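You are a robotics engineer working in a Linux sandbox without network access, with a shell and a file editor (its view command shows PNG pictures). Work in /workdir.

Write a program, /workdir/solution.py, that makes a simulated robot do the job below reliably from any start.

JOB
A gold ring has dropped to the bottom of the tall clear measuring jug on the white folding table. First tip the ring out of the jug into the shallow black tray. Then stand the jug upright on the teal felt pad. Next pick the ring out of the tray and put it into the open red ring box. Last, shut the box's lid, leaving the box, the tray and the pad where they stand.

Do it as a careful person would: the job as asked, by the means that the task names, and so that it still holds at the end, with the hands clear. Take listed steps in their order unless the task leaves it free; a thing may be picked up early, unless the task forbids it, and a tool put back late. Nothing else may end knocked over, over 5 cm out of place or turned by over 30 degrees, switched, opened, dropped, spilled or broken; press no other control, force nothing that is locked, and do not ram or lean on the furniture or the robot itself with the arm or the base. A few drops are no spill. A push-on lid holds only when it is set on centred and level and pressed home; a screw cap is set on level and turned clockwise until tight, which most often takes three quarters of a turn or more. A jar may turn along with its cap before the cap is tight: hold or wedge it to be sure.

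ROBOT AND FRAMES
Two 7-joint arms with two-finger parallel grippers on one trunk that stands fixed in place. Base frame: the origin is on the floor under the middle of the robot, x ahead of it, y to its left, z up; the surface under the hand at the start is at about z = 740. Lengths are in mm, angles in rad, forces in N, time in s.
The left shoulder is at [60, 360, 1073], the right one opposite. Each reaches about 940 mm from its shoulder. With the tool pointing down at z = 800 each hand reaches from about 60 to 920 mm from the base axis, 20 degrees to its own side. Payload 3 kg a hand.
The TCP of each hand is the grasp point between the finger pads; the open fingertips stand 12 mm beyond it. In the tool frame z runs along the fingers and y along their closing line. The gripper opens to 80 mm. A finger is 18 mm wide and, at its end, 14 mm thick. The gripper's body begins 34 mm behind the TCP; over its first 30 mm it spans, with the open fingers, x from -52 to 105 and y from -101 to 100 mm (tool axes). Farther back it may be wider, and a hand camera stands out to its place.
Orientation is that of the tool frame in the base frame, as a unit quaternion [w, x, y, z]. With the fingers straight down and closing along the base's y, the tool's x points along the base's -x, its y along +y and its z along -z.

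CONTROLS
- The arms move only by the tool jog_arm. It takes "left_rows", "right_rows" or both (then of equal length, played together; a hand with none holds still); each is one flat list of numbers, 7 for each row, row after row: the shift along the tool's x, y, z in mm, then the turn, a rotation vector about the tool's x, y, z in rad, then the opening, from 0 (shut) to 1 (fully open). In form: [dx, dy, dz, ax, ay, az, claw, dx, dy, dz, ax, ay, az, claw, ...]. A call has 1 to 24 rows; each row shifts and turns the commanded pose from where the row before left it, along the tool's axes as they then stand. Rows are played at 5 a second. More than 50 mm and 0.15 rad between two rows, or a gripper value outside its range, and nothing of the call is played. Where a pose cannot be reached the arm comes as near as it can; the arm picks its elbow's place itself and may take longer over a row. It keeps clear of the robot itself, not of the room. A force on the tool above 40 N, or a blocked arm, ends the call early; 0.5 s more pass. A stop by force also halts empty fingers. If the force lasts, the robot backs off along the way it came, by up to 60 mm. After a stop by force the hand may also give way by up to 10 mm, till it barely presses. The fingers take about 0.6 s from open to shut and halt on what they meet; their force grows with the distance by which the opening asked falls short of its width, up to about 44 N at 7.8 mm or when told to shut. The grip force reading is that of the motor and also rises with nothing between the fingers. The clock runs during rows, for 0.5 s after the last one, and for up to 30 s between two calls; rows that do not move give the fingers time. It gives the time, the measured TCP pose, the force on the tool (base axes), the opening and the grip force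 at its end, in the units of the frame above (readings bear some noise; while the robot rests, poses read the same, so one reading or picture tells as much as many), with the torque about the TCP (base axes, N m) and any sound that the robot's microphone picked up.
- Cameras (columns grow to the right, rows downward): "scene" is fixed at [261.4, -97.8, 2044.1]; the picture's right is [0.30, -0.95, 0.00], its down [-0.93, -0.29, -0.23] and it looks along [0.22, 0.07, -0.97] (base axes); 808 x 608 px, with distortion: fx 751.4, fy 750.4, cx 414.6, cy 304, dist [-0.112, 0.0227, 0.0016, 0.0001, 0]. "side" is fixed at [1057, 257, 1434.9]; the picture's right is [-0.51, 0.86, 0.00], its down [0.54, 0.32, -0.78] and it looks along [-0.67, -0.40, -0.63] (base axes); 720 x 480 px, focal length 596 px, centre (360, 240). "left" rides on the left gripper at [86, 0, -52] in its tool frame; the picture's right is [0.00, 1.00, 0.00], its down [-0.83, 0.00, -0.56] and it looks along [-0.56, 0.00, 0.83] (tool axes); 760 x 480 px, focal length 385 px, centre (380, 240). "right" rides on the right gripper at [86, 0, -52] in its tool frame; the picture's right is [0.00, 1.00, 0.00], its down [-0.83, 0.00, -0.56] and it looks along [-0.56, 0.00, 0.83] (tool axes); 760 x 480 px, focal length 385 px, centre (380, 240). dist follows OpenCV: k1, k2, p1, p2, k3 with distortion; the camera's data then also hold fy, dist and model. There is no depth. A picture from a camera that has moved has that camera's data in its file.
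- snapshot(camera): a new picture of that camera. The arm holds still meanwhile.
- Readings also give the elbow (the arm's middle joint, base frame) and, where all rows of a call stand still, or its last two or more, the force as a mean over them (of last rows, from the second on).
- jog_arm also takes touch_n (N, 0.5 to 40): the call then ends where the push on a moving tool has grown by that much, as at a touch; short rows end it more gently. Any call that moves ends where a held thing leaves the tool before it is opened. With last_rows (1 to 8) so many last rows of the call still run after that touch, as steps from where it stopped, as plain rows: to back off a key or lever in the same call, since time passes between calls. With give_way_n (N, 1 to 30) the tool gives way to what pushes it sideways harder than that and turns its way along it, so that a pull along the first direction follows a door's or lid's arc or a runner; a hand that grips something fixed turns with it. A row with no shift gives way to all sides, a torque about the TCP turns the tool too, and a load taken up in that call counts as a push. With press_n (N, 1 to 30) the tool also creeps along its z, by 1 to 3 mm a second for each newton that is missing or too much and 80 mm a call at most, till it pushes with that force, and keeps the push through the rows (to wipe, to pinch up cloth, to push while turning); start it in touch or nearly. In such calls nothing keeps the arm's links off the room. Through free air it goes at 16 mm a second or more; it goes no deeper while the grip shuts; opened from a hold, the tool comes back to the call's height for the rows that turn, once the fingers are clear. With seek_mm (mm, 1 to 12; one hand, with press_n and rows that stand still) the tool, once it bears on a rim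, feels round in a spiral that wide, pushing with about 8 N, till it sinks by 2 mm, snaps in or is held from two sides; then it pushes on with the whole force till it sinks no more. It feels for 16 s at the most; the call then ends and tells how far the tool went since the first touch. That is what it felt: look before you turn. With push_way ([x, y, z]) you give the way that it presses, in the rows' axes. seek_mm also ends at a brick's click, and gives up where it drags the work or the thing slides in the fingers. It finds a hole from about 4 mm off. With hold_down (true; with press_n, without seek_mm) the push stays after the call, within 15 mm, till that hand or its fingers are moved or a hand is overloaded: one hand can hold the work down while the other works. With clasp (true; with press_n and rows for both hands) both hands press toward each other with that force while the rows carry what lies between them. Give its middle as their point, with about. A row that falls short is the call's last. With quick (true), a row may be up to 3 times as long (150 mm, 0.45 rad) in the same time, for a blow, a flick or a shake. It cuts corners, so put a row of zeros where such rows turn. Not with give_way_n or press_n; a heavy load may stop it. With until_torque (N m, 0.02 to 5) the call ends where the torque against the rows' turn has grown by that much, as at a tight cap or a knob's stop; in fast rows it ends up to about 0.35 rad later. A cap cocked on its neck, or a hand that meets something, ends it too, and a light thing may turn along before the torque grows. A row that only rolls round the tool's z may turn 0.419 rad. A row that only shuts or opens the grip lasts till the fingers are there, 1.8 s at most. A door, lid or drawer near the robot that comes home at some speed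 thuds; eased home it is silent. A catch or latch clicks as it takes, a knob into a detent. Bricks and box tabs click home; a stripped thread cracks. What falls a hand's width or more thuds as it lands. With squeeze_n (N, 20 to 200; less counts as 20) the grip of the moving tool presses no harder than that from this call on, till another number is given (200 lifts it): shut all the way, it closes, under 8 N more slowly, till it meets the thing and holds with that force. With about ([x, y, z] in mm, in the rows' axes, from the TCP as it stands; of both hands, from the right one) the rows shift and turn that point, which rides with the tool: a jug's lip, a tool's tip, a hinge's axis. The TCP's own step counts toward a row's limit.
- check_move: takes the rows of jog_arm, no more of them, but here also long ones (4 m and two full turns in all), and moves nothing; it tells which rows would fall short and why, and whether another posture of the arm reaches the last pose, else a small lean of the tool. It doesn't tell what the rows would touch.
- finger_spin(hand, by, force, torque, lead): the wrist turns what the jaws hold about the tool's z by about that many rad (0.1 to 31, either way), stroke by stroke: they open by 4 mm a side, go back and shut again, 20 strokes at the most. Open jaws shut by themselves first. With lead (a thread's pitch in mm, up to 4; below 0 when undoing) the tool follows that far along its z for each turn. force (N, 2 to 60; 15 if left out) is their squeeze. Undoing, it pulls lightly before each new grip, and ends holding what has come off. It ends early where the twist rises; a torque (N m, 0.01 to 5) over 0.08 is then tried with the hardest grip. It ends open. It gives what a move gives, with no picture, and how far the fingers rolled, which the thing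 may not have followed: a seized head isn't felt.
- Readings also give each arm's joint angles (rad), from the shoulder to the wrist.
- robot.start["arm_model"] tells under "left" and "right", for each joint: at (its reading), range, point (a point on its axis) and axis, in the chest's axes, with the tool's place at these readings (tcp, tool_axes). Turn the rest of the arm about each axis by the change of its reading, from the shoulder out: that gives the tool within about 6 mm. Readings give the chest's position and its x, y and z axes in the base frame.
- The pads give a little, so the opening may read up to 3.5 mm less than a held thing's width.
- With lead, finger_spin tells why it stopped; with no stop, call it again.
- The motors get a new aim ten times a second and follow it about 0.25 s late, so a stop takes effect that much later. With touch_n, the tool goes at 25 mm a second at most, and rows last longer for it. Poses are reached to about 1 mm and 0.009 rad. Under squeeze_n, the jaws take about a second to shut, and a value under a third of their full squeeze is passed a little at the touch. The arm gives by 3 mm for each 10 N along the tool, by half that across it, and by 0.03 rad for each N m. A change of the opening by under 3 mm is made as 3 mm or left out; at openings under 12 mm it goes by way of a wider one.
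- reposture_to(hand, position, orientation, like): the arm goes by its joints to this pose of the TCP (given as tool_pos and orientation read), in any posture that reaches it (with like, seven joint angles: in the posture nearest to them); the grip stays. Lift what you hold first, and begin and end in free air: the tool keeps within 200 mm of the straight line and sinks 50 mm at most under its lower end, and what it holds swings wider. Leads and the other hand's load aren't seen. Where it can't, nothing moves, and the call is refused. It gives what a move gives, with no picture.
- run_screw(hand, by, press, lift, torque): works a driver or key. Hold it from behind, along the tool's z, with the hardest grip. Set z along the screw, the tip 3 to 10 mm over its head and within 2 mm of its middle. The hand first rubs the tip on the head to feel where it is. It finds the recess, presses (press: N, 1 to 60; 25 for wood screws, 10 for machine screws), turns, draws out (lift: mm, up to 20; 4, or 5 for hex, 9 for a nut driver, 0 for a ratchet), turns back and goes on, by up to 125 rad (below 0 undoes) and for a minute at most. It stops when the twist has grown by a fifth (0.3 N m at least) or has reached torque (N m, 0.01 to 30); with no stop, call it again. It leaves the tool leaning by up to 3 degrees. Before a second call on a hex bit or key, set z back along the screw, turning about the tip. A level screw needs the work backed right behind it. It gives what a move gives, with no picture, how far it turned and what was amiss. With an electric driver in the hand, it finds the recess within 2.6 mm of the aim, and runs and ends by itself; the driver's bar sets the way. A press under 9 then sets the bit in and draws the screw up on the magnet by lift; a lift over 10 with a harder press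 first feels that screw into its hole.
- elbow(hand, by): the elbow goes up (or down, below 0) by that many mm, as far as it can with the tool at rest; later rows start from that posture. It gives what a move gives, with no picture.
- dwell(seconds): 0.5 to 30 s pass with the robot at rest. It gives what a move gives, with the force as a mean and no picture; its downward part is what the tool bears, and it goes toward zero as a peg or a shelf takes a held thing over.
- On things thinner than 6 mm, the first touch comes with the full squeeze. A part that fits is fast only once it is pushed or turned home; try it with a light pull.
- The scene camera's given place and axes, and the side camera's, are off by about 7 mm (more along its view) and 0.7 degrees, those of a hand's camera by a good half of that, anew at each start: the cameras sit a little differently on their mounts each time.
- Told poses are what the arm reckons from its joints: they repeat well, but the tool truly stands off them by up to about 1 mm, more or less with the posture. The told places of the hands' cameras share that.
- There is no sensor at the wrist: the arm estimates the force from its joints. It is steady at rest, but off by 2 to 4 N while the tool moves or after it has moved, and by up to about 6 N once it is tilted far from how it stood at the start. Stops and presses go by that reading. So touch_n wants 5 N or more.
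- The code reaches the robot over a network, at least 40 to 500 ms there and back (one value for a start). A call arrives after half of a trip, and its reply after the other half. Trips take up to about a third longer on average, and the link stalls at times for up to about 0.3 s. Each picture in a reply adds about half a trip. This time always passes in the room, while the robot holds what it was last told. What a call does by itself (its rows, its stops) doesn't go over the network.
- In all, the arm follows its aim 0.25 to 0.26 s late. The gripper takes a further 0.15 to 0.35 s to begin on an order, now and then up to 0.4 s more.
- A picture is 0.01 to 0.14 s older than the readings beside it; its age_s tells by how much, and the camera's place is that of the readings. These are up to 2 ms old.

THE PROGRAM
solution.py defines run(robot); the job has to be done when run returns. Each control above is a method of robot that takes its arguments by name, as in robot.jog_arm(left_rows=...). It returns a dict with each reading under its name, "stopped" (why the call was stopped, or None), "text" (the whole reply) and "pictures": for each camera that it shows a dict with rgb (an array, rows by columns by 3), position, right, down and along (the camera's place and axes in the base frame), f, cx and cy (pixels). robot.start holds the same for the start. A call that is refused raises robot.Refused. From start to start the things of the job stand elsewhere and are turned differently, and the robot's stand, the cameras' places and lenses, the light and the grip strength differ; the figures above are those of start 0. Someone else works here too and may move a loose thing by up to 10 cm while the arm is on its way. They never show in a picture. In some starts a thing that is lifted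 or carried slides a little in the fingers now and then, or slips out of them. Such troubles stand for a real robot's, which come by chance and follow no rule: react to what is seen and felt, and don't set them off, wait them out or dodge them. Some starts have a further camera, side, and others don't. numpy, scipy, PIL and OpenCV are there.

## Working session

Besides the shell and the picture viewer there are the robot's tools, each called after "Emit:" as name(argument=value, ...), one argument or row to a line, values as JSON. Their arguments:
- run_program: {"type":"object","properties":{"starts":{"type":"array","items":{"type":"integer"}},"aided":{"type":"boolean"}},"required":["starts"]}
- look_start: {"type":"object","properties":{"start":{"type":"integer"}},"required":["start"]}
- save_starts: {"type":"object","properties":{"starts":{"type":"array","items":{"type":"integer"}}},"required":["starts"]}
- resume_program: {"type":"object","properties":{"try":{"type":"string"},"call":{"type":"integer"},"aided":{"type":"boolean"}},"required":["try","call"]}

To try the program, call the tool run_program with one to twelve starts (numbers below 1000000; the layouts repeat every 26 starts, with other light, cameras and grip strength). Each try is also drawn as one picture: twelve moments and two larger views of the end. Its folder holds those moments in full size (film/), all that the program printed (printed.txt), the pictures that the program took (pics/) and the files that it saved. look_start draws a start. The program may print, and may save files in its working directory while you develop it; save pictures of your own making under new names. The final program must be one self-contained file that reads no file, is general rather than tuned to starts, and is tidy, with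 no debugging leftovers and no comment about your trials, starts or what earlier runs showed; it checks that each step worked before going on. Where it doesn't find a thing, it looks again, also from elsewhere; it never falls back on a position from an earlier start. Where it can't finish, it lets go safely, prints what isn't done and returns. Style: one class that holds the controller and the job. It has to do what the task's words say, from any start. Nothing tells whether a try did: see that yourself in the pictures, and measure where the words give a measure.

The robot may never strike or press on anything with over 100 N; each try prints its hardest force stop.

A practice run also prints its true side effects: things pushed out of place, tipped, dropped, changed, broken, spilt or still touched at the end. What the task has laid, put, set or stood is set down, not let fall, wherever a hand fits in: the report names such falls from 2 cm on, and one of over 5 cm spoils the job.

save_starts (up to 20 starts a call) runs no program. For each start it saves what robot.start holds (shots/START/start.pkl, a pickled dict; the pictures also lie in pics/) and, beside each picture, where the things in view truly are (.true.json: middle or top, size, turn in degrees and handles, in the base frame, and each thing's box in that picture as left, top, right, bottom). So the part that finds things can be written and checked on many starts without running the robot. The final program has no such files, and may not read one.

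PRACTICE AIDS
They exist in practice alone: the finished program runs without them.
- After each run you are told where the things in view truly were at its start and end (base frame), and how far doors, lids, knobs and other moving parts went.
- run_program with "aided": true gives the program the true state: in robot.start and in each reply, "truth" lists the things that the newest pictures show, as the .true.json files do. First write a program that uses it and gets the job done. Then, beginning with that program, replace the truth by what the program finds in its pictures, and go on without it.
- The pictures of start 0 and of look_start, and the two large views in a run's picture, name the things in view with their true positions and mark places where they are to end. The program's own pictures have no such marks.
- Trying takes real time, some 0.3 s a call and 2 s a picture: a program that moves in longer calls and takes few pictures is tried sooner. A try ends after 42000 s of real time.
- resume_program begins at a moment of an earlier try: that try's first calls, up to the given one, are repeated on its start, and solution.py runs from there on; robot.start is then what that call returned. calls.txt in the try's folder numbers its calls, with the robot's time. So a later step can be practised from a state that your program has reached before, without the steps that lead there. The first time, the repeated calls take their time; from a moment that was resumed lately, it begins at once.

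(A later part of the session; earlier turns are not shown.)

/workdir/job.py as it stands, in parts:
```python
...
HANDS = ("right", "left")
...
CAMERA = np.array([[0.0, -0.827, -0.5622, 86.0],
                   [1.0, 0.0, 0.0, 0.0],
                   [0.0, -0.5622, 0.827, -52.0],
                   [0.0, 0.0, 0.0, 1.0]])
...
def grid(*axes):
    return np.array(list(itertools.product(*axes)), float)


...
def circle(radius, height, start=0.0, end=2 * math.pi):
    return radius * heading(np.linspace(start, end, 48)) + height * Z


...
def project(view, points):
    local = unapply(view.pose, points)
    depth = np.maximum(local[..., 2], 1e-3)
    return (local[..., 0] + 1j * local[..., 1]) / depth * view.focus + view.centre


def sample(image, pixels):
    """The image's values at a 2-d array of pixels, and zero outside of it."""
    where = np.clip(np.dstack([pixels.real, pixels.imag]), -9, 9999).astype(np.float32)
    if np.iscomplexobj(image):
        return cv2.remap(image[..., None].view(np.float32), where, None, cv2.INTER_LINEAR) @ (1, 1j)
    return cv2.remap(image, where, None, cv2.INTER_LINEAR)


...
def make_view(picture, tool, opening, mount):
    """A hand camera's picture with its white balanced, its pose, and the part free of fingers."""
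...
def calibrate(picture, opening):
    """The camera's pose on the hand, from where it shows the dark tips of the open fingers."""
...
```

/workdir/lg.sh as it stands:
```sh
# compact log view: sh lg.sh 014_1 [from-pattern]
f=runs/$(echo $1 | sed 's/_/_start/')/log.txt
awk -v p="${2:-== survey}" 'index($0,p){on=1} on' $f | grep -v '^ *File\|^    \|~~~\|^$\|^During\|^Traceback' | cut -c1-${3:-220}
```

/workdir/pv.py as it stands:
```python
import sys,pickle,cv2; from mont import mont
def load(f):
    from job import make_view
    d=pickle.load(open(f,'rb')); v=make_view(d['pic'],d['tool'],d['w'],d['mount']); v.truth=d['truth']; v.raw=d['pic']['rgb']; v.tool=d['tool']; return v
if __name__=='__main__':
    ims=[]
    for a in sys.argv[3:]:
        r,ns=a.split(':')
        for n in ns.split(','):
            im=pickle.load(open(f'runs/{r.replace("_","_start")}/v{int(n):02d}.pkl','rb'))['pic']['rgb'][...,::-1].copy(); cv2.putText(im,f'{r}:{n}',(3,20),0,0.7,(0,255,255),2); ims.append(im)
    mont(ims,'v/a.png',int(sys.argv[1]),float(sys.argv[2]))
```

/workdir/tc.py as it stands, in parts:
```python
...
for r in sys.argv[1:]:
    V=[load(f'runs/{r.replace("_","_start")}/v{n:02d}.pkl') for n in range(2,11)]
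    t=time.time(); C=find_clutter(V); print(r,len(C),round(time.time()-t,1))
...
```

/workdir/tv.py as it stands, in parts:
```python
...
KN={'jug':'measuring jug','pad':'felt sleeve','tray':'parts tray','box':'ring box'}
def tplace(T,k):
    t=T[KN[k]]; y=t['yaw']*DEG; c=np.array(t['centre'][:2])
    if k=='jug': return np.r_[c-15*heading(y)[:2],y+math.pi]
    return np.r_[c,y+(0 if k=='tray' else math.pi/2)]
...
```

View /workdir/v/a.png

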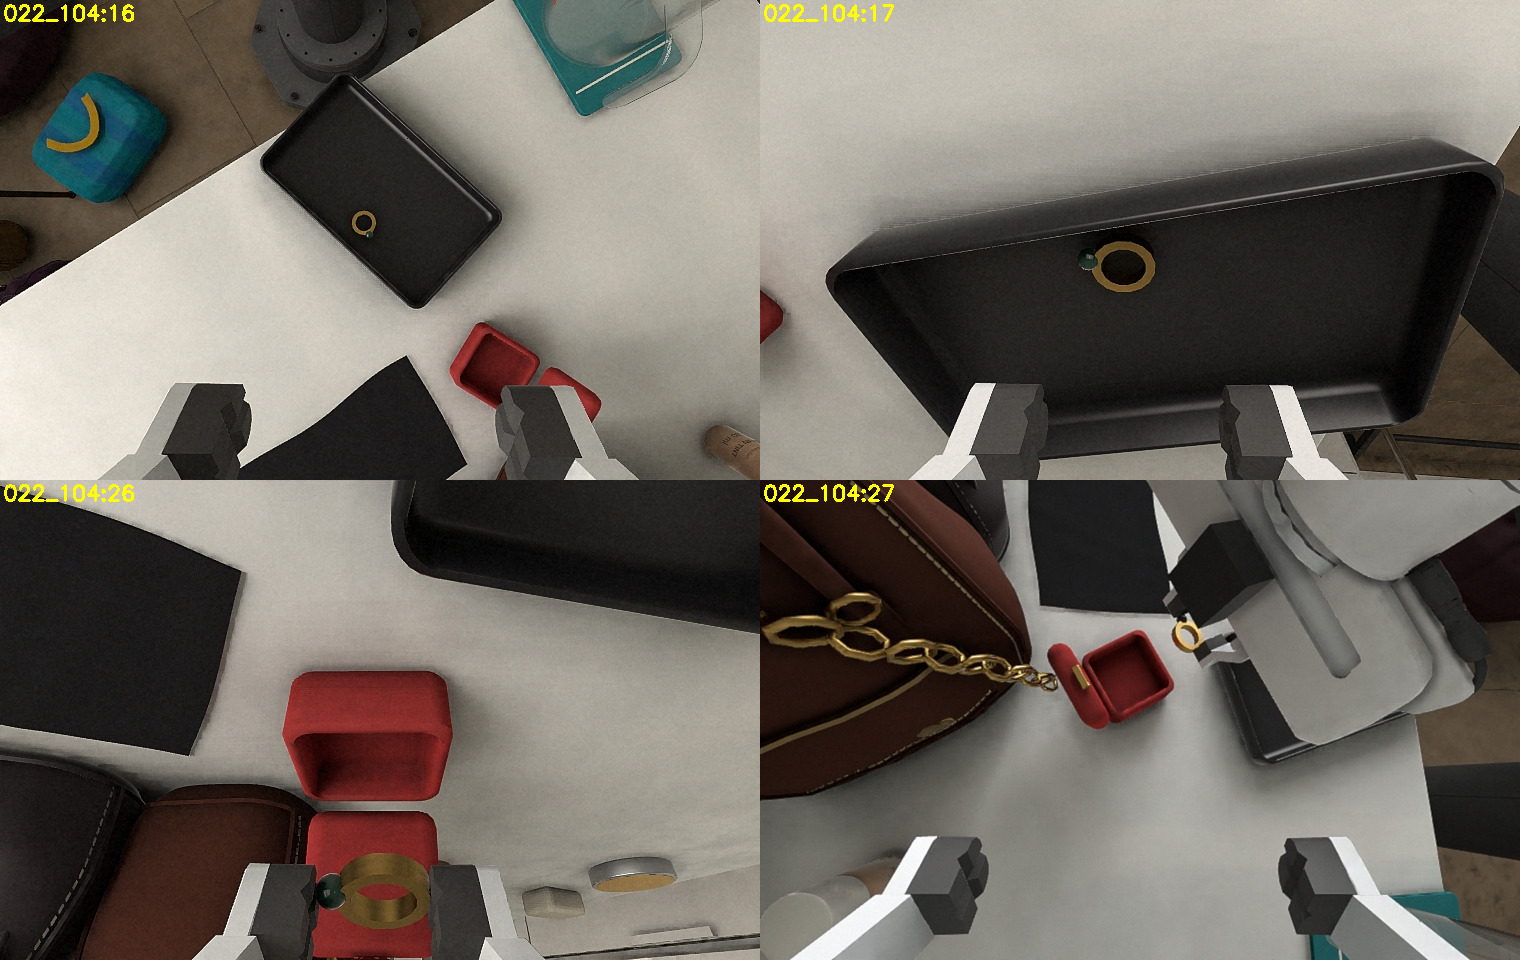

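Emit:
save_starts(
  starts=[104,105,106,109],
)

```text
shots/104: start.pkl, pics/000_scene.true.json, pics/000_right.true.json, pics/000_left.true.json, pics/000_side.true.json
shots/105: start.pkl, pics/000_scene.true.json, pics/000_right.true.json, pics/000_left.true.json, pics/000_side.true.json
shots/106: start.pkl, pics/000_scene.true.json, pics/000_right.true.json, pics/000_left.true.json, pics/000_side.true.json
shots/109: start.pkl, pics/000_scene.true.json, pics/000_right.true.json, pics/000_left.true.json, pics/000_side.true.json
```

```bash
cd /workdir && cat tv.py | head -40; sh lg.sh 022_105 "== stand_jug" 170 | head -30;  sh lg.sh 022_106 "== stand_jug" 170 | head -50
```

```text
import sys,glob,pickle,time; from job import *
KN={'jug':'measuring jug','pad':'felt sleeve','tray':'parts tray','box':'ring box'}
def tplace(T,k):
    t=T[KN[k]]; y=t['yaw']*DEG; c=np.array(t['centre'][:2])
    if k=='jug': return np.r_[c-15*heading(y)[:2],y+math.pi]
    return np.r_[c,y+(0 if k=='tray' else math.pi/2)]
def perr(p,t,k):
    per=math.pi*(1 if k in('pad','tray') else 2); return p[0]-t[0],p[1]-t[1],((p[2]-t[2]+per/2)%per-per/2)/DEG
def T4(pR):
    T=np.eye(4);T[:3,3]=pR[0];T[:3,:3]=pR[1];return T
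if __name__=='__main__':
  for r in sorted(glob.glob('runs/008_*')):
    for h,L in(('left','L'),('right','R')):
        M=None
        for f in sorted(glob.glob(f'{r}/{L}?.pkl'))[:4]:
            d=pickle.load(open(f,'rb'))
            if M is None: t=time.time(); M=calibrate(d,d[h+'_w']); print('cal',(M-CAMERA)[:3,3].round(1),round(time.time()-t,2))
            v=make_view(d,T4(d[h+'_pose']),d[h+'_w'],M); out=[]; t=time.time()
            for k in KN:
                s,p=find_thing(v,k); e=perr(p,tplace(d['truth'],k),k); out.append(f'{k} {s:.2f} '+('%4.1f %4.1f %4.1f'%e if abs(e[0])+abs(e[1])<30 else '      --      '))
            print(f[-8:-4],*out,round(time.time()-t,1),sep=' | ')
   == stand_jug True t=152 cpu=20 call=72
73 155s rep r [585.3, -241.0, 1028.4] w 59.8 Fz -0.1
   v16 tray 0.77 err [586.0, -331.2, 2.4]
   v16 rings [(0.9, 'F', [570.8, -375.4, 748.0])]
   plan pick up the ring: right #23 gap 15 score 57 q [-0.0, 0.4, 0.0, 2.3, 0.0, 0.4, -0.8]
76 164s jog r [585.4, -240.9, 1028.4] w 41.9 Fz -0.1
77 167s rep r [572.3, -374.2, 813.4] w 41.9 Fz 1.0
   v17 rings [(0.76, 'U', [566.4, -378.3, 755.6])]
   == take_ring False t=168 cpu=28 call=79
   == box_ring False t=168 cpu=28 call=79
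80 171s rep r [585.8, -240.1, 1028.3] w 41.9 Fz 0.5
   v18 tray 0.76 err [585.6, -331.2, 2.4]
   v18 rings [(0.9, 'F', [570.4, -375.9, 748.0])]
   plan pick up the ring: right #23 gap 15 score 56 q [-0.0, 0.4, 0.0, 2.3, 0.0, 0.4, -0.9]
83 179s jog r [586.0, -240.1, 1028.1] w 41.9 Fz 0.5
84 181s rep r [571.9, -374.5, 813.4] w 41.9 Fz 0.7
   v19 rings [(0.77, 'U', [566.0, -378.3, 755.6])]
   == take_ring False t=182 cpu=35 call=86
   == box_ring False t=182 cpu=35 call=86
87 185s rep r [585.9, -239.5, 1028.8] w 41.9 Fz 0.1
   v20 tray 0.77 err [585.6, -330.8, 2.4]
   v20 rings [(0.89, 'F', [569.9, -375.5, 748.0])]
   plan pick up the ring: right #23 gap 14 score 55 q [-0.0, 0.4, 0.0, 2.4, 0.0, 0.4, -0.8]
90 194s jog r [585.8, -239.5, 1028.5] w 41.9 Fz 0.1
91 197s rep r [570.8, -373.6, 813.6] w 41.9 Fz 0.1
   v21 rings [(0.76, 'U', [565.5, -378.4, 755.6])]
   == take_ring False t=198 cpu=43 call=93
   == box_ring False t=198 cpu=43 call=93
94 201s rep r [585.9, -239.0, 1028.8] w 41.9 Fz 0.0
   v22 tray 0.77 err [585.6, -330.8, 2.4]
   == stand_jug True t=145 cpu=22 call=72
73 148s rep r [577.2, -270.5, 1028.6] w 59.9 Fz -2.9
   v16 tray 0.78 err [500.4, -226.6, 1.7]
   v16 rings [(0.95, 'U', [546.2, -256.8, 755.6])]
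   plan lay the ring flat: left #33 gap 14 score -8 q [1.1, 1.0, -0.1, 1.3, -0.3, 0.7, -1.1]
76 151s jog l [379.7, 560.1, 1150.1] w 0.0 Fz -0.4
77 154s rep r [380.1, -560.3, 1149.8] w 59.9 Fz -0.2
78 159s rep l [527.5, -273.1, 830.1] w 0.0 Fz -1.5
79 160s jog l [527.5, -272.7, 800.0] w 0.0 Fz -1.1
80 162s jog l [527.9, -272.7, 780.2] w 0.0 Fz -1.5
81 164s jog l [545.0, -253.9, 780.2] w 0.0 Fz 0.7
82 166s jog l [545.1, -252.9, 829.7] w 0.0 Fz -1.7
   == take_ring False t=166 cpu=24 call=82
   == box_ring False t=166 cpu=24 call=82
83 168s rep l [409.2, -226.6, 1028.9] w 0.0 Fz -0.8
   v17 tray 0.79 err [498.2, -223.6, 1.7]
   v17 rings [(0.95, 'U', [545.0, -256.8, 755.6])]
   plan lay the ring flat: left #33 gap 14 score -10 q [1.1, 1.0, -0.1, 1.3, -0.3, 0.7, -1.1]
86 172s jog l [409.0, -226.6, 1028.9] w 0.0 Fz -0.5
87 174s rep l [526.1, -273.5, 830.3] w 0.0 Fz 0.0
88 175s jog l [526.2, -273.5, 799.4] w 0.0 Fz 0.3
89 177s jog l [526.6, -272.6, 780.1] w 0.0 Fz -0.6
90 179s jog l [544.8, -253.1, 779.4] w 0.0 Fz -1.0
91 180s jog l [543.9, -253.1, 830.2] w 0.0 Fz -1.2
   == take_ring False t=180 cpu=26 call=91
   == box_ring False t=180 cpu=26 call=91
92 183s rep l [406.6, -223.7, 1028.9] w 0.0 Fz -1.0
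   v18 tray 0.80 err [498.2, -227.4, 1.7]
   v18 rings [(0.97, 'U', [544.5, -256.6, 755.6])]
   plan lay the ring flat: left #33 gap 14 score -8 q [1.1, 1.0, -0.1, 1.3, -0.3, 0.7, -1.1]
95 186s jog l [406.9, -223.6, 1028.9] w 0.0 Fz -1.3
96 188s rep l [525.4, -273.4, 830.3] w 0.0 Fz -1.3
97 190s jog l [526.3, -272.9, 799.8] w 0.0 Fz -1.0
98 191s jog l [525.4, -272.5, 779.2] w 0.0 Fz -1.0
99 193s jog l [543.8, -252.9, 780.8] w 0.0 Fz -1.1
100 195s jog l [543.4, -252.6, 828.5] w 0.0 Fz -1.0
   == take_ring False t=195 cpu=27 call=100
   == box_ring False t=195 cpu=27 call=100
101 197s rep l [406.6, -228.1, 1028.7] w 0.0 Fz -0.4
   v19 tray 0.80 err [498.2, -227.2, 1.7]
   v19 rings [(0.97, 'U', [544.5, -256.9, 755.6])]
   plan lay the ring flat: left #33 gap 14 score -9 q [1.1, 1.0, -0.1, 1.3, -0.3, 0.7, -1.1]
104 200s jog l [407.1, -227.9, 1028.7] w 0.0 Fz -0.5
105 202s rep l [525.6, -273.0, 830.1] w 0.0 Fz -0.2
106 204s jog l [526.1, -273.1, 799.5] w 0.0 Fz -1.5
107 205s jog l [525.9, -273.8, 779.5] w 0.0 Fz -1.6
108 207s jog l [543.0, -253.3, 780.7] w 0.0 Fz -0.6
109 209s jog l [543.7, -252.9, 829.3] w 0.0 Fz -1.7
   == take_ring False t=209 cpu=29 call=109
   == box_ring False t=209 cpu=29 call=109
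```

```bash
cd /workdir && python3 pv.py 2 1.0 022_105:16,17 022_106:16,17; cat > tru.py <<'E'
import json,glob,sys,numpy as np
from tv import *
def truth(s):
    T={}
    for f in glob.glob(f'shots/{s}/pics/*.true.json'):
        d=json.load(open(f)); d=d if isinstance(d,list) else d.get('things',d)
        for t in d: T[t['name']]=t
    return T
if __name__=='__main__':
    for s in sys.argv[1:]:
        T=truth(s); print(s,{k:np.round(tplace(T,k),2).tolist() for k in KN})
E
python3 tru.py 104 105 106 109
```

```text
104 {'jug': [630.0, 130.0, 1.57], 'pad': [495.0, 100.0, 0.0], 'tray': [536.0, -158.0, -2.83], 'box': [727.0, -148.0, 0.51]}
105 {'jug': [680.0, 130.0, 1.57], 'pad': [545.0, 100.0, 0.0], 'tray': [583.0, -333.0, -0.75], 'box': [762.0, -54.0, 4.29]}
106 {'jug': [630.0, 130.0, 1.57], 'pad': [495.0, 100.0, 0.0], 'tray': [500.0, -227.0, 1.71], 'box': [711.0, -111.0, 1.83]}
109 {'jug': [580.0, 80.0, 1.57], 'pad': [445.0, 50.0, 0.0], 'tray': [466.0, -252.0, 1.26], 'box': [664.0, -216.0, 0.3]}
```

View /workdir/v/a.png

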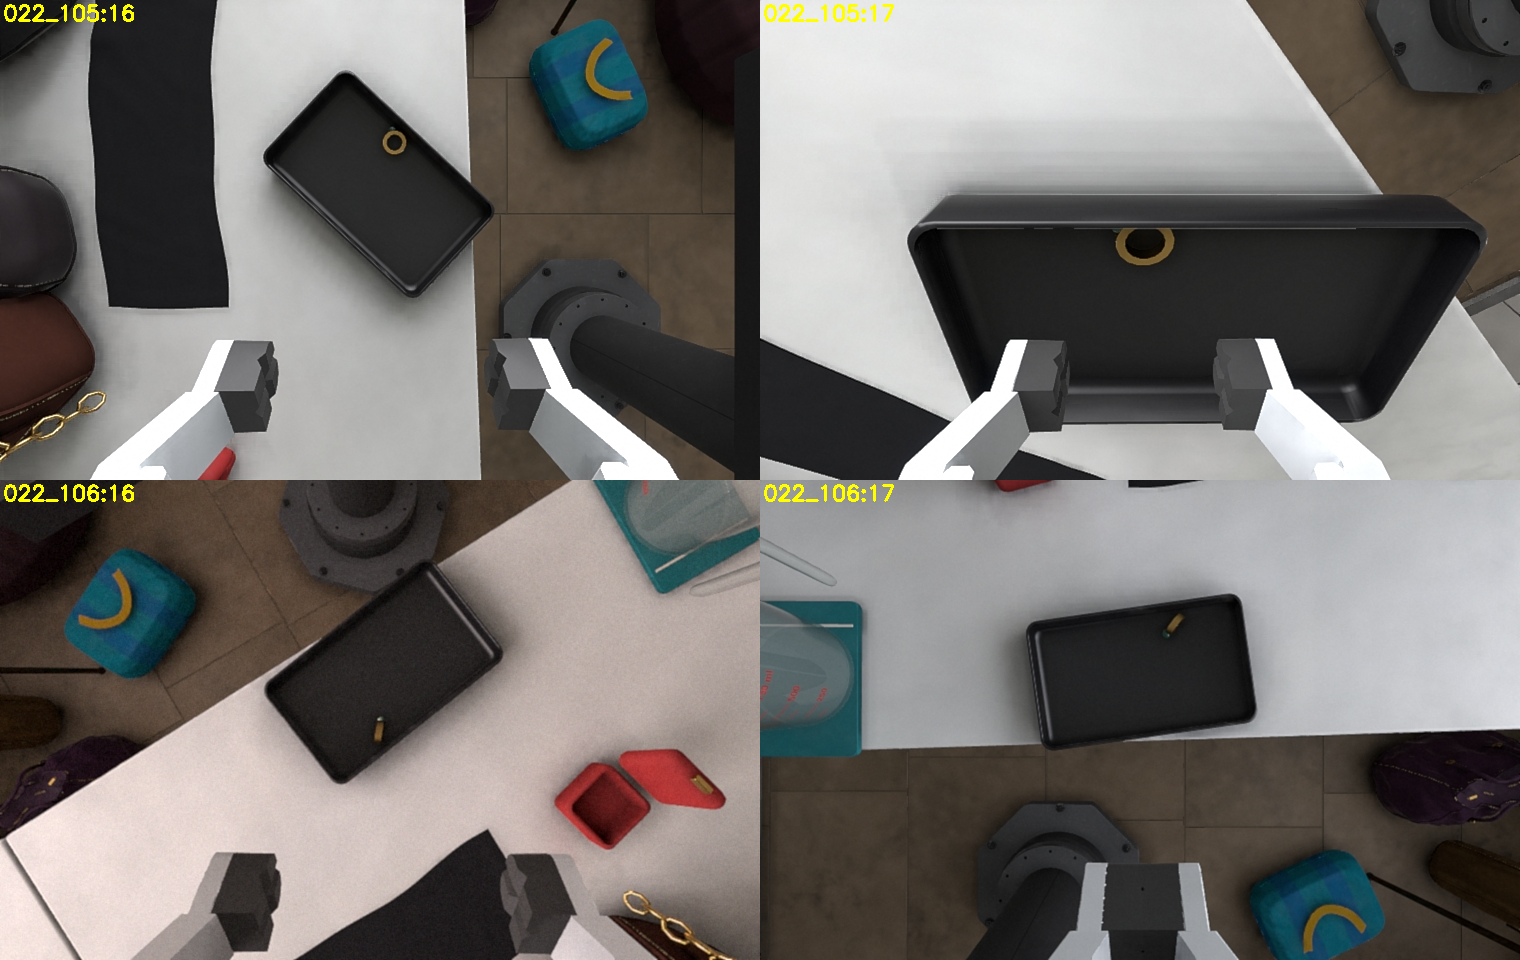

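```bash
cd /workdir && cat > calv.py <<'E'
import pickle,sys,numpy as np,cv2
from job import *
ims=[]
for a in sys.argv[1:]:
    s,h=a.split(':'); h={'r':'right','l':'left'}[h]
    st=pickle.load(open(f'shots/{s}/start.pkl','rb')); pic=st['pictures'][h]; w=st[h+'_grip_width']
    M=calibrate(pic,w); print(a,np.round(M[:3,3]-CAMERA[:3,3],1),pic['f'],pic['cx'],pic['cy'],[k for k in pic if k not in('rgb',)])
    v=make_view(pic,np.eye(4),w,M); im=cv2.resize(pic['rgb'][...,::-1],None,fx=2,fy=2,interpolation=cv2.INTER_CUBIC)
    for side in(-1,1):
        for pts in (grid([8.8], [side * (w / 2 + 9.4)], np.linspace(-3, 8, 6)),grid(np.linspace(-7, 7, 6), [side * (w / 2 + 8.55)], [-4.93])):
            for p in project(v,pts): cv2.circle(im,(round(p.real*2+.5),round(p.imag*2+.5)),2,(0,0,255),-1)
    ims.append(im[600:])
cv2.imwrite('v/a.png',np.vstack(ims))
E
python3 calv.py 104:r 109:r 105:l
```

```text
104:r [ 8.  -5.5  0.7] 385.3 380.0 240.0 ['position', 'right', 'down', 'along', 'f', 'cx', 'cy', 'age_s']
109:r [ 4.2  7.8 -6.1] 385.3 380.0 240.0 ['position', 'right', 'down', 'along', 'f', 'cx', 'cy', 'age_s']
105:l [ 2.4  2.9 -9.3] 385.3 380.0 240.0 ['position', 'right', 'down', 'along', 'f', 'cx', 'cy', 'age_s']
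```

View /workdir/v/a.png

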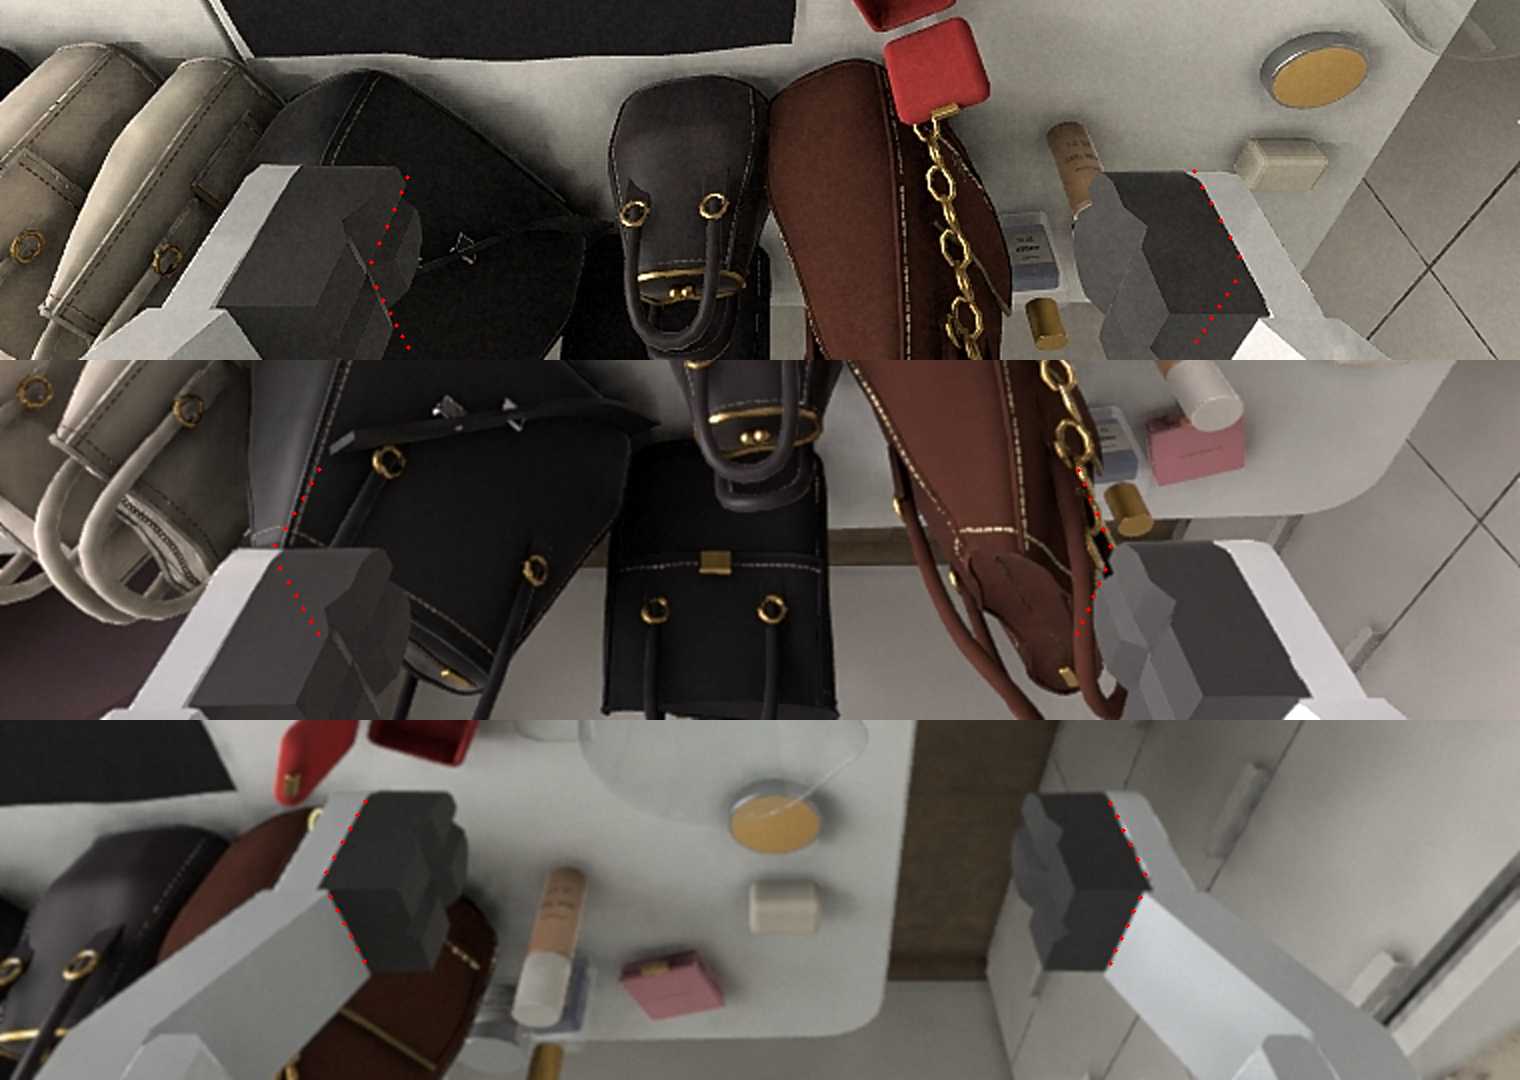

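Emit:
save_starts(
  starts=[1000,1001,1002,1003,1004,1005,1006,1007,1008,1009,1010,1011,1012,1013,1014,1015,1016,1017,1018,1019],
)

```text
shots/1000: start.pkl, pics/000_scene.true.json, pics/000_right.true.json, pics/000_left.true.json, pics/000_side.true.json
shots/1001: start.pkl, pics/000_scene.true.json, pics/000_right.true.json, pics/000_left.true.json, pics/000_side.true.json
shots/1002: start.pkl, pics/000_scene.true.json, pics/000_right.true.json, pics/000_left.true.json, pics/000_side.true.json
shots/1003: start.pkl, pics/000_scene.true.json, pics/000_right.true.json, pics/000_left.true.json, pics/000_side.true.json
shots/1004: start.pkl, pics/000_scene.true.json, pics/000_right.true.json, pics/000_left.true.json, pics/000_side.true.json
shots/1005: start.pkl, pics/000_scene.true.json, pics/000_right.true.json, pics/000_left.true.json, pics/000_side.true.json
shots/1006: start.pkl, pics/000_scene.true.json, pics/000_right.true.json, pics/000_left.true.json, pics/000_side.true.json
shots/1007: start.pkl, pics/000_scene.true.json, pics/000_right.true.json, pics/000_left.true.json, pics/000_side.true.json
shots/1008: start.pkl, pics/000_scene.true.json, pics/000_right.true.json, pics/000_left.true.json, pics/000_side.true.json
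shots/1009: start.pkl, pics/000_scene.true.json, pics/000_right.true.json, pics/000_left.true.json, pics/000_side.true.json
shots/1010: start.pkl, pics/000_scene.true.json, pics/000_right.true.json, pics/000_left.true.json, pics/000_side.true.json
shots/1011: start.pkl, pics/000_scene.true.json, pics/000_right.true.json, pics/000_left.true.json, pics/000_side.true.json
shots/1012: start.pkl, pics/000_scene.true.json, pics/000_right.true.json, pics/000_left.true.json, pics/000_side.true.json
shots/1013: start.pkl, pics/000_scene.true.json, pics/000_right.true.json, pics/000_left.true.json, pics/000_side.true.json
shots/1014: start.pkl, pics/000_scene.true.json, pics/000_right.true.json, pics/000_left.true.json, pics/000_side.true.json
shots/1015: start.pkl, pics/000_scene.true.json, pics/000_right.true.json, pics/000_left.true.json, pics/000_side.true.json
shots/1016: start.pkl, pics/000_scene.true.json, pics/000_right.true.json, pics/000_left.true.json, pics/000_side.true.json
shots/1017: start.pkl, pics/000_scene.true.json, pics/000_right.true.json, pics/000_left.true.json, pics/000_side.true.json
shots/1018: start.pkl, pics/000_scene.true.json, pics/000_right.true.json, pics/000_left.true.json, pics/000_side.true.json
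shots/1019: start.pkl, pics/000_scene.true.json, pics/000_right.true.json, pics/000_left.true.json, pics/000_side.true.json
```

Emit:
save_starts(
  starts=[1020,1021,1022,1023,1024,1025,1026,1027,1028,1029,1030,1031,1032,1033,1034,1035,1036,1037,1038,1039],
)

```text
shots/1020: start.pkl, pics/000_scene.true.json, pics/000_right.true.json, pics/000_left.true.json, pics/000_side.true.json
shots/1021: start.pkl, pics/000_scene.true.json, pics/000_right.true.json, pics/000_left.true.json, pics/000_side.true.json
shots/1022: start.pkl, pics/000_scene.true.json, pics/000_right.true.json, pics/000_left.true.json, pics/000_side.true.json
shots/1023: start.pkl, pics/000_scene.true.json, pics/000_right.true.json, pics/000_left.true.json, pics/000_side.true.json
shots/1024: start.pkl, pics/000_scene.true.json, pics/000_right.true.json, pics/000_left.true.json, pics/000_side.true.json
shots/1025: start.pkl, pics/000_scene.true.json, pics/000_right.true.json, pics/000_left.true.json, pics/000_side.true.json
shots/1026: start.pkl, pics/000_scene.true.json, pics/000_right.true.json, pics/000_left.true.json, pics/000_side.true.json
shots/1027: start.pkl, pics/000_scene.true.json, pics/000_right.true.json, pics/000_left.true.json, pics/000_side.true.json
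shots/1028: start.pkl, pics/000_scene.true.json, pics/000_right.true.json, pics/000_left.true.json, pics/000_side.true.json
shots/1029: start.pkl, pics/000_scene.true.json, pics/000_right.true.json, pics/000_left.true.json, pics/000_side.true.json
shots/1030: start.pkl, pics/000_scene.true.json, pics/000_right.true.json, pics/000_left.true.json, pics/000_side.true.json
shots/1031: start.pkl, pics/000_scene.true.json, pics/000_right.true.json, pics/000_left.true.json, pics/000_side.true.json
shots/1032: start.pkl, pics/000_scene.true.json, pics/000_right.true.json, pics/000_left.true.json, pics/000_side.true.json
shots/1033: start.pkl, pics/000_scene.true.json, pics/000_right.true.json, pics/000_left.true.json, pics/000_side.true.json
shots/1034: start.pkl, pics/000_scene.true.json, pics/000_right.true.json, pics/000_left.true.json, pics/000_side.true.json
shots/1035: start.pkl, pics/000_scene.true.json, pics/000_right.true.json, pics/000_left.true.json, pics/000_side.true.json
shots/1036: start.pkl, pics/000_scene.true.json, pics/000_right.true.json, pics/000_left.true.json, pics/000_side.true.json
shots/1037: start.pkl, pics/000_scene.true.json, pics/000_right.true.json, pics/000_left.true.json, pics/000_side.true.json
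shots/1038: start.pkl, pics/000_scene.true.json, pics/000_right.true.json, pics/000_left.true.json, pics/000_side.true.json
shots/1039: start.pkl, pics/000_scene.true.json, pics/000_right.true.json, pics/000_left.true.json, pics/000_side.true.json
```

```bash
cd /workdir
cat ed.py; cat > calt.py <<'E'
import pickle,sys,glob,numpy as np,cv2
from job import *
from multiprocessing import Pool
def one(a):
    s,h=a; st=pickle.load(open(f'shots/{s}/start.pkl','rb')); picture=st['pictures'][h]; opening=st[h+'_grip_width']
    view = make_view(picture, np.eye(4), opening, CAMERA)
    grey = cv2.GaussianBlur(picture["rgb"].astype(np.float32).mean(2), (0, 0), 0.7)
    seams = []
    for side in (-1, 1):
        seams.append((side, grid([8.8], [side * (opening / 2 + 9.4)], np.linspace(-3, 8, 12))))
        seams.append((side, grid(np.linspace(-7, 7, 12), [side * (opening / 2 + 8.55)], [-4.93])))
    points = np.vstack([seam for _, seam in seams])
    normals=[]
    for (side, _), line in zip(seams, project(view,points).reshape(4, -1)):
        normal = 1j * (line[-1] - line[0]) / abs(line[-1] - line[0])
        normals += [normal * np.sign(normal.real) * side] * len(line)
    normals=np.array(normals)
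    shifts = grid(*[np.arange(-22, 22.1, 1.0)] * 3)
    lines=project(view,points-shifts[:,None]).reshape(45*45,-1,48)
    dark = np.log(grey + 20)
    a,b=[sample(dark,(lines+k*normals).reshape(45*45,-1)).reshape(-1,48) for k in(3,-3)]
    step=np.clip(a-b,-0.5,0.5)*((a>2.9)&(b>2.9))
    sc=step.mean(1)-1e-4*(shifts**2).sum(1)
    i=sc.argmax(); far=np.linalg.norm(shifts-shifts[i],axis=1)>5
    old=calibrate(picture,opening)[:3,3]-CAMERA[:3,3]
    return s,h,shifts[i],sc[i],sc[far].max(),step[i].reshape(4,-1).mean(1),old
if __name__=='__main__':
    R=Pool(4).map(one,[(d.split('/')[1],h) for d in sorted(glob.glob('shots/*')) for h in HANDS if glob.glob(d+'/start.pkl')])
    S=np.array([r[2] for r in R]); print(len(R),'std',S.std(0),'max',np.abs(S).max(0),'cam',(S@CAMERA[:3,:3]).std(0))
    for r in sorted(R,key=lambda r:r[3]-r[4])[:12]: print(r[0],r[1],r[2],f'{r[3]:.2f} {r[4]:.2f}',r[5].round(2),r[6].round(1))
    print('changed',[(r[0],r[1][0],r[2].tolist()) for r in R if np.abs(r[2]-r[6]).max()>2.5])
E
python3 calt.py
```

```text
class Ed:
    def __init__(s,p): s.p='src/'+p; s.s=open(s.p).read()
    def rep(s,a,b):
        assert s.s.count(a)==1,(s.s.count(a),a); s.s=s.s.replace(a,b)
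    def span(s,a,b,new):
        i=s.s.index(a); j=s.s.index(b,i); s.s=s.s[:i]+new+s.s[j:]
    def __enter__(s): return s
    def __exit__(s,t,*a):
        if t is None: open(s.p,'w').write(s.s)
168 std [3.39390126 2.91678207 4.22147624] max [19. 18. 10.] cam [2.91678207 2.59617983 4.7538631 ]
104 right [19. 18. -2.] 0.36 0.36 [0.44 0.42 0.47 0.4 ] [ 8.  -5.5  0.7]
109 right [ 5.  8. -6.] 0.25 0.25 [0.4  0.   0.49 0.18] [ 4.2  7.8 -6.1]
1034 right [-5. -1. 10.] 0.32 0.30 [0.5  0.33 0.5  0.  ] [ 6.1 -8.1  3. ]
1008 left [ 5. -6.  7.] 0.24 0.20 [ 0.5  -0.01  0.5   0.02] [ 4.8 -5.8  2.8]
16 right [-8.  6.  9.] 0.36 0.30 [0.  0.5 0.5 0.5] [-6.9  4.8  8.6]
1003 right [-1. -2.  0.] 0.48 0.42 [0.5  0.44 0.5  0.5 ] [-1.3 -1.5  0.5]
7 right [3. 2. 6.] 0.41 0.33 [0.5  0.33 0.5  0.33] [3.2 2.4 4.2]
6 right [ 0. -2. -4.] 0.50 0.41 [0.5 0.5 0.5 0.5] [ 0.  -1.6 -3.6]
1038 right [-1.  0.  4.] 0.42 0.33 [0.5  0.25 0.41 0.5 ] [-0.9  0.6  4.5]
18 right [-2.  2.  4.] 0.42 0.33 [0.21 0.5  0.5  0.5 ] [-1.8  1.1  3.7]
1005 right [-4.  0.  5.] 0.44 0.33 [0.5  0.5  0.5  0.27] [-3.9  0.3  4.6]
1016 right [-3. -2.  2.] 0.50 0.39 [0.5 0.5 0.5 0.5] [-3.4 -2.2  1.8]
changed [('1008', 'l', [5.0, -6.0, 7.0]), ('1034', 'r', [-5.0, -1.0, 10.0]), ('104', 'r', [19.0, 18.0, -2.0])]
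```

```bash
cd /workdir && cat > calc.py <<'E'
import pickle,sys,glob,numpy as np,cv2
from job import *
ims=[]
for a in sys.argv[1:]:
    r,h=a.split(':'); ns=(2,3,4) if h=='l' else range(5,11)
    D=[pickle.load(open(f'runs/{r.replace("_","_start")}/v{n:02d}.pkl','rb')) for n in ns]
    ims.append(np.hstack([f([d['pic']['rgb'] for d in D],axis=0)[280:,:,::-1].astype(np.uint8) for f in(np.max,np.median)]))
cv2.imwrite('v/a.png',np.vstack(ims))
E
python3 calc.py 022_104:r 022_109:r 022_105:l 022_106:l 022_101:l
```

```text
(no output)
```

View /workdir/v/a.png

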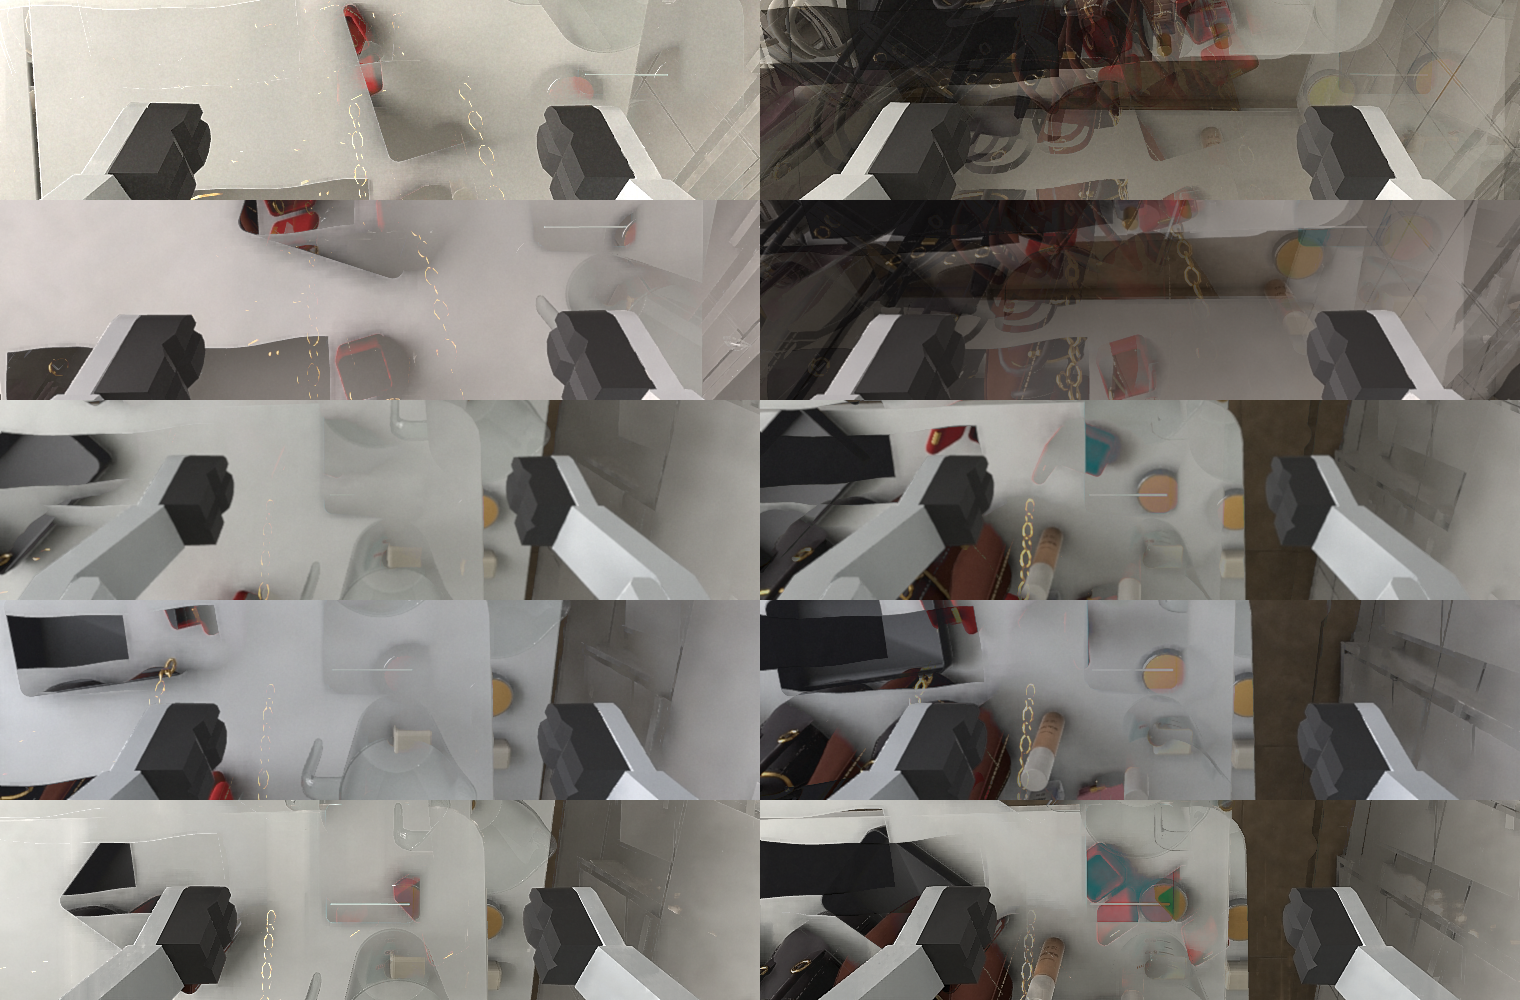

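```bash
cd /workdir && cat > cal3.py <<'E'
import pickle,sys,glob,numpy as np,cv2
from job import *
zs=[]
for d in sorted(glob.glob('runs/02[01]_start*')+glob.glob('runs/019_start*')):
  for ns in((2,3,4),range(5,11)):
    try: D=[pickle.load(open(f'{d}/v{n:02d}.pkl','rb')) for n in ns]
    except Exception: continue
    g=cv2.GaussianBlur(np.max([x['pic']['rgb'] for x in D],axis=0).astype(np.float32).mean(2),(0,0),0.7)
    w=D[0]['w']; v=make_view(D[0]['pic'],np.eye(4),w,D[0]['mount'])
    Zs=np.arange(6,14,0.05); row=[]
    for side in(-1,1):
      for y in(2,5,8):
        p=sample(g,project(v,grid([8.8],[side*(w/2+y)],Zs))[None])[0]; r=p[10:]-p[:-10]; r=np.maximum(r-.6*r.max(),0); row.append(r@Zs[5:-5]/r.sum())
    zs.append(row)
zs=np.array(zs); print(len(zs),np.median(zs,0).round(2),zs.std(0).round(2))
E
python3 cal3.py
```

```text
48 [10.01 10.1  10.11 10.02 10.09 10.13] [1.01 0.93 1.06 0.49 0.62 0.19]
```

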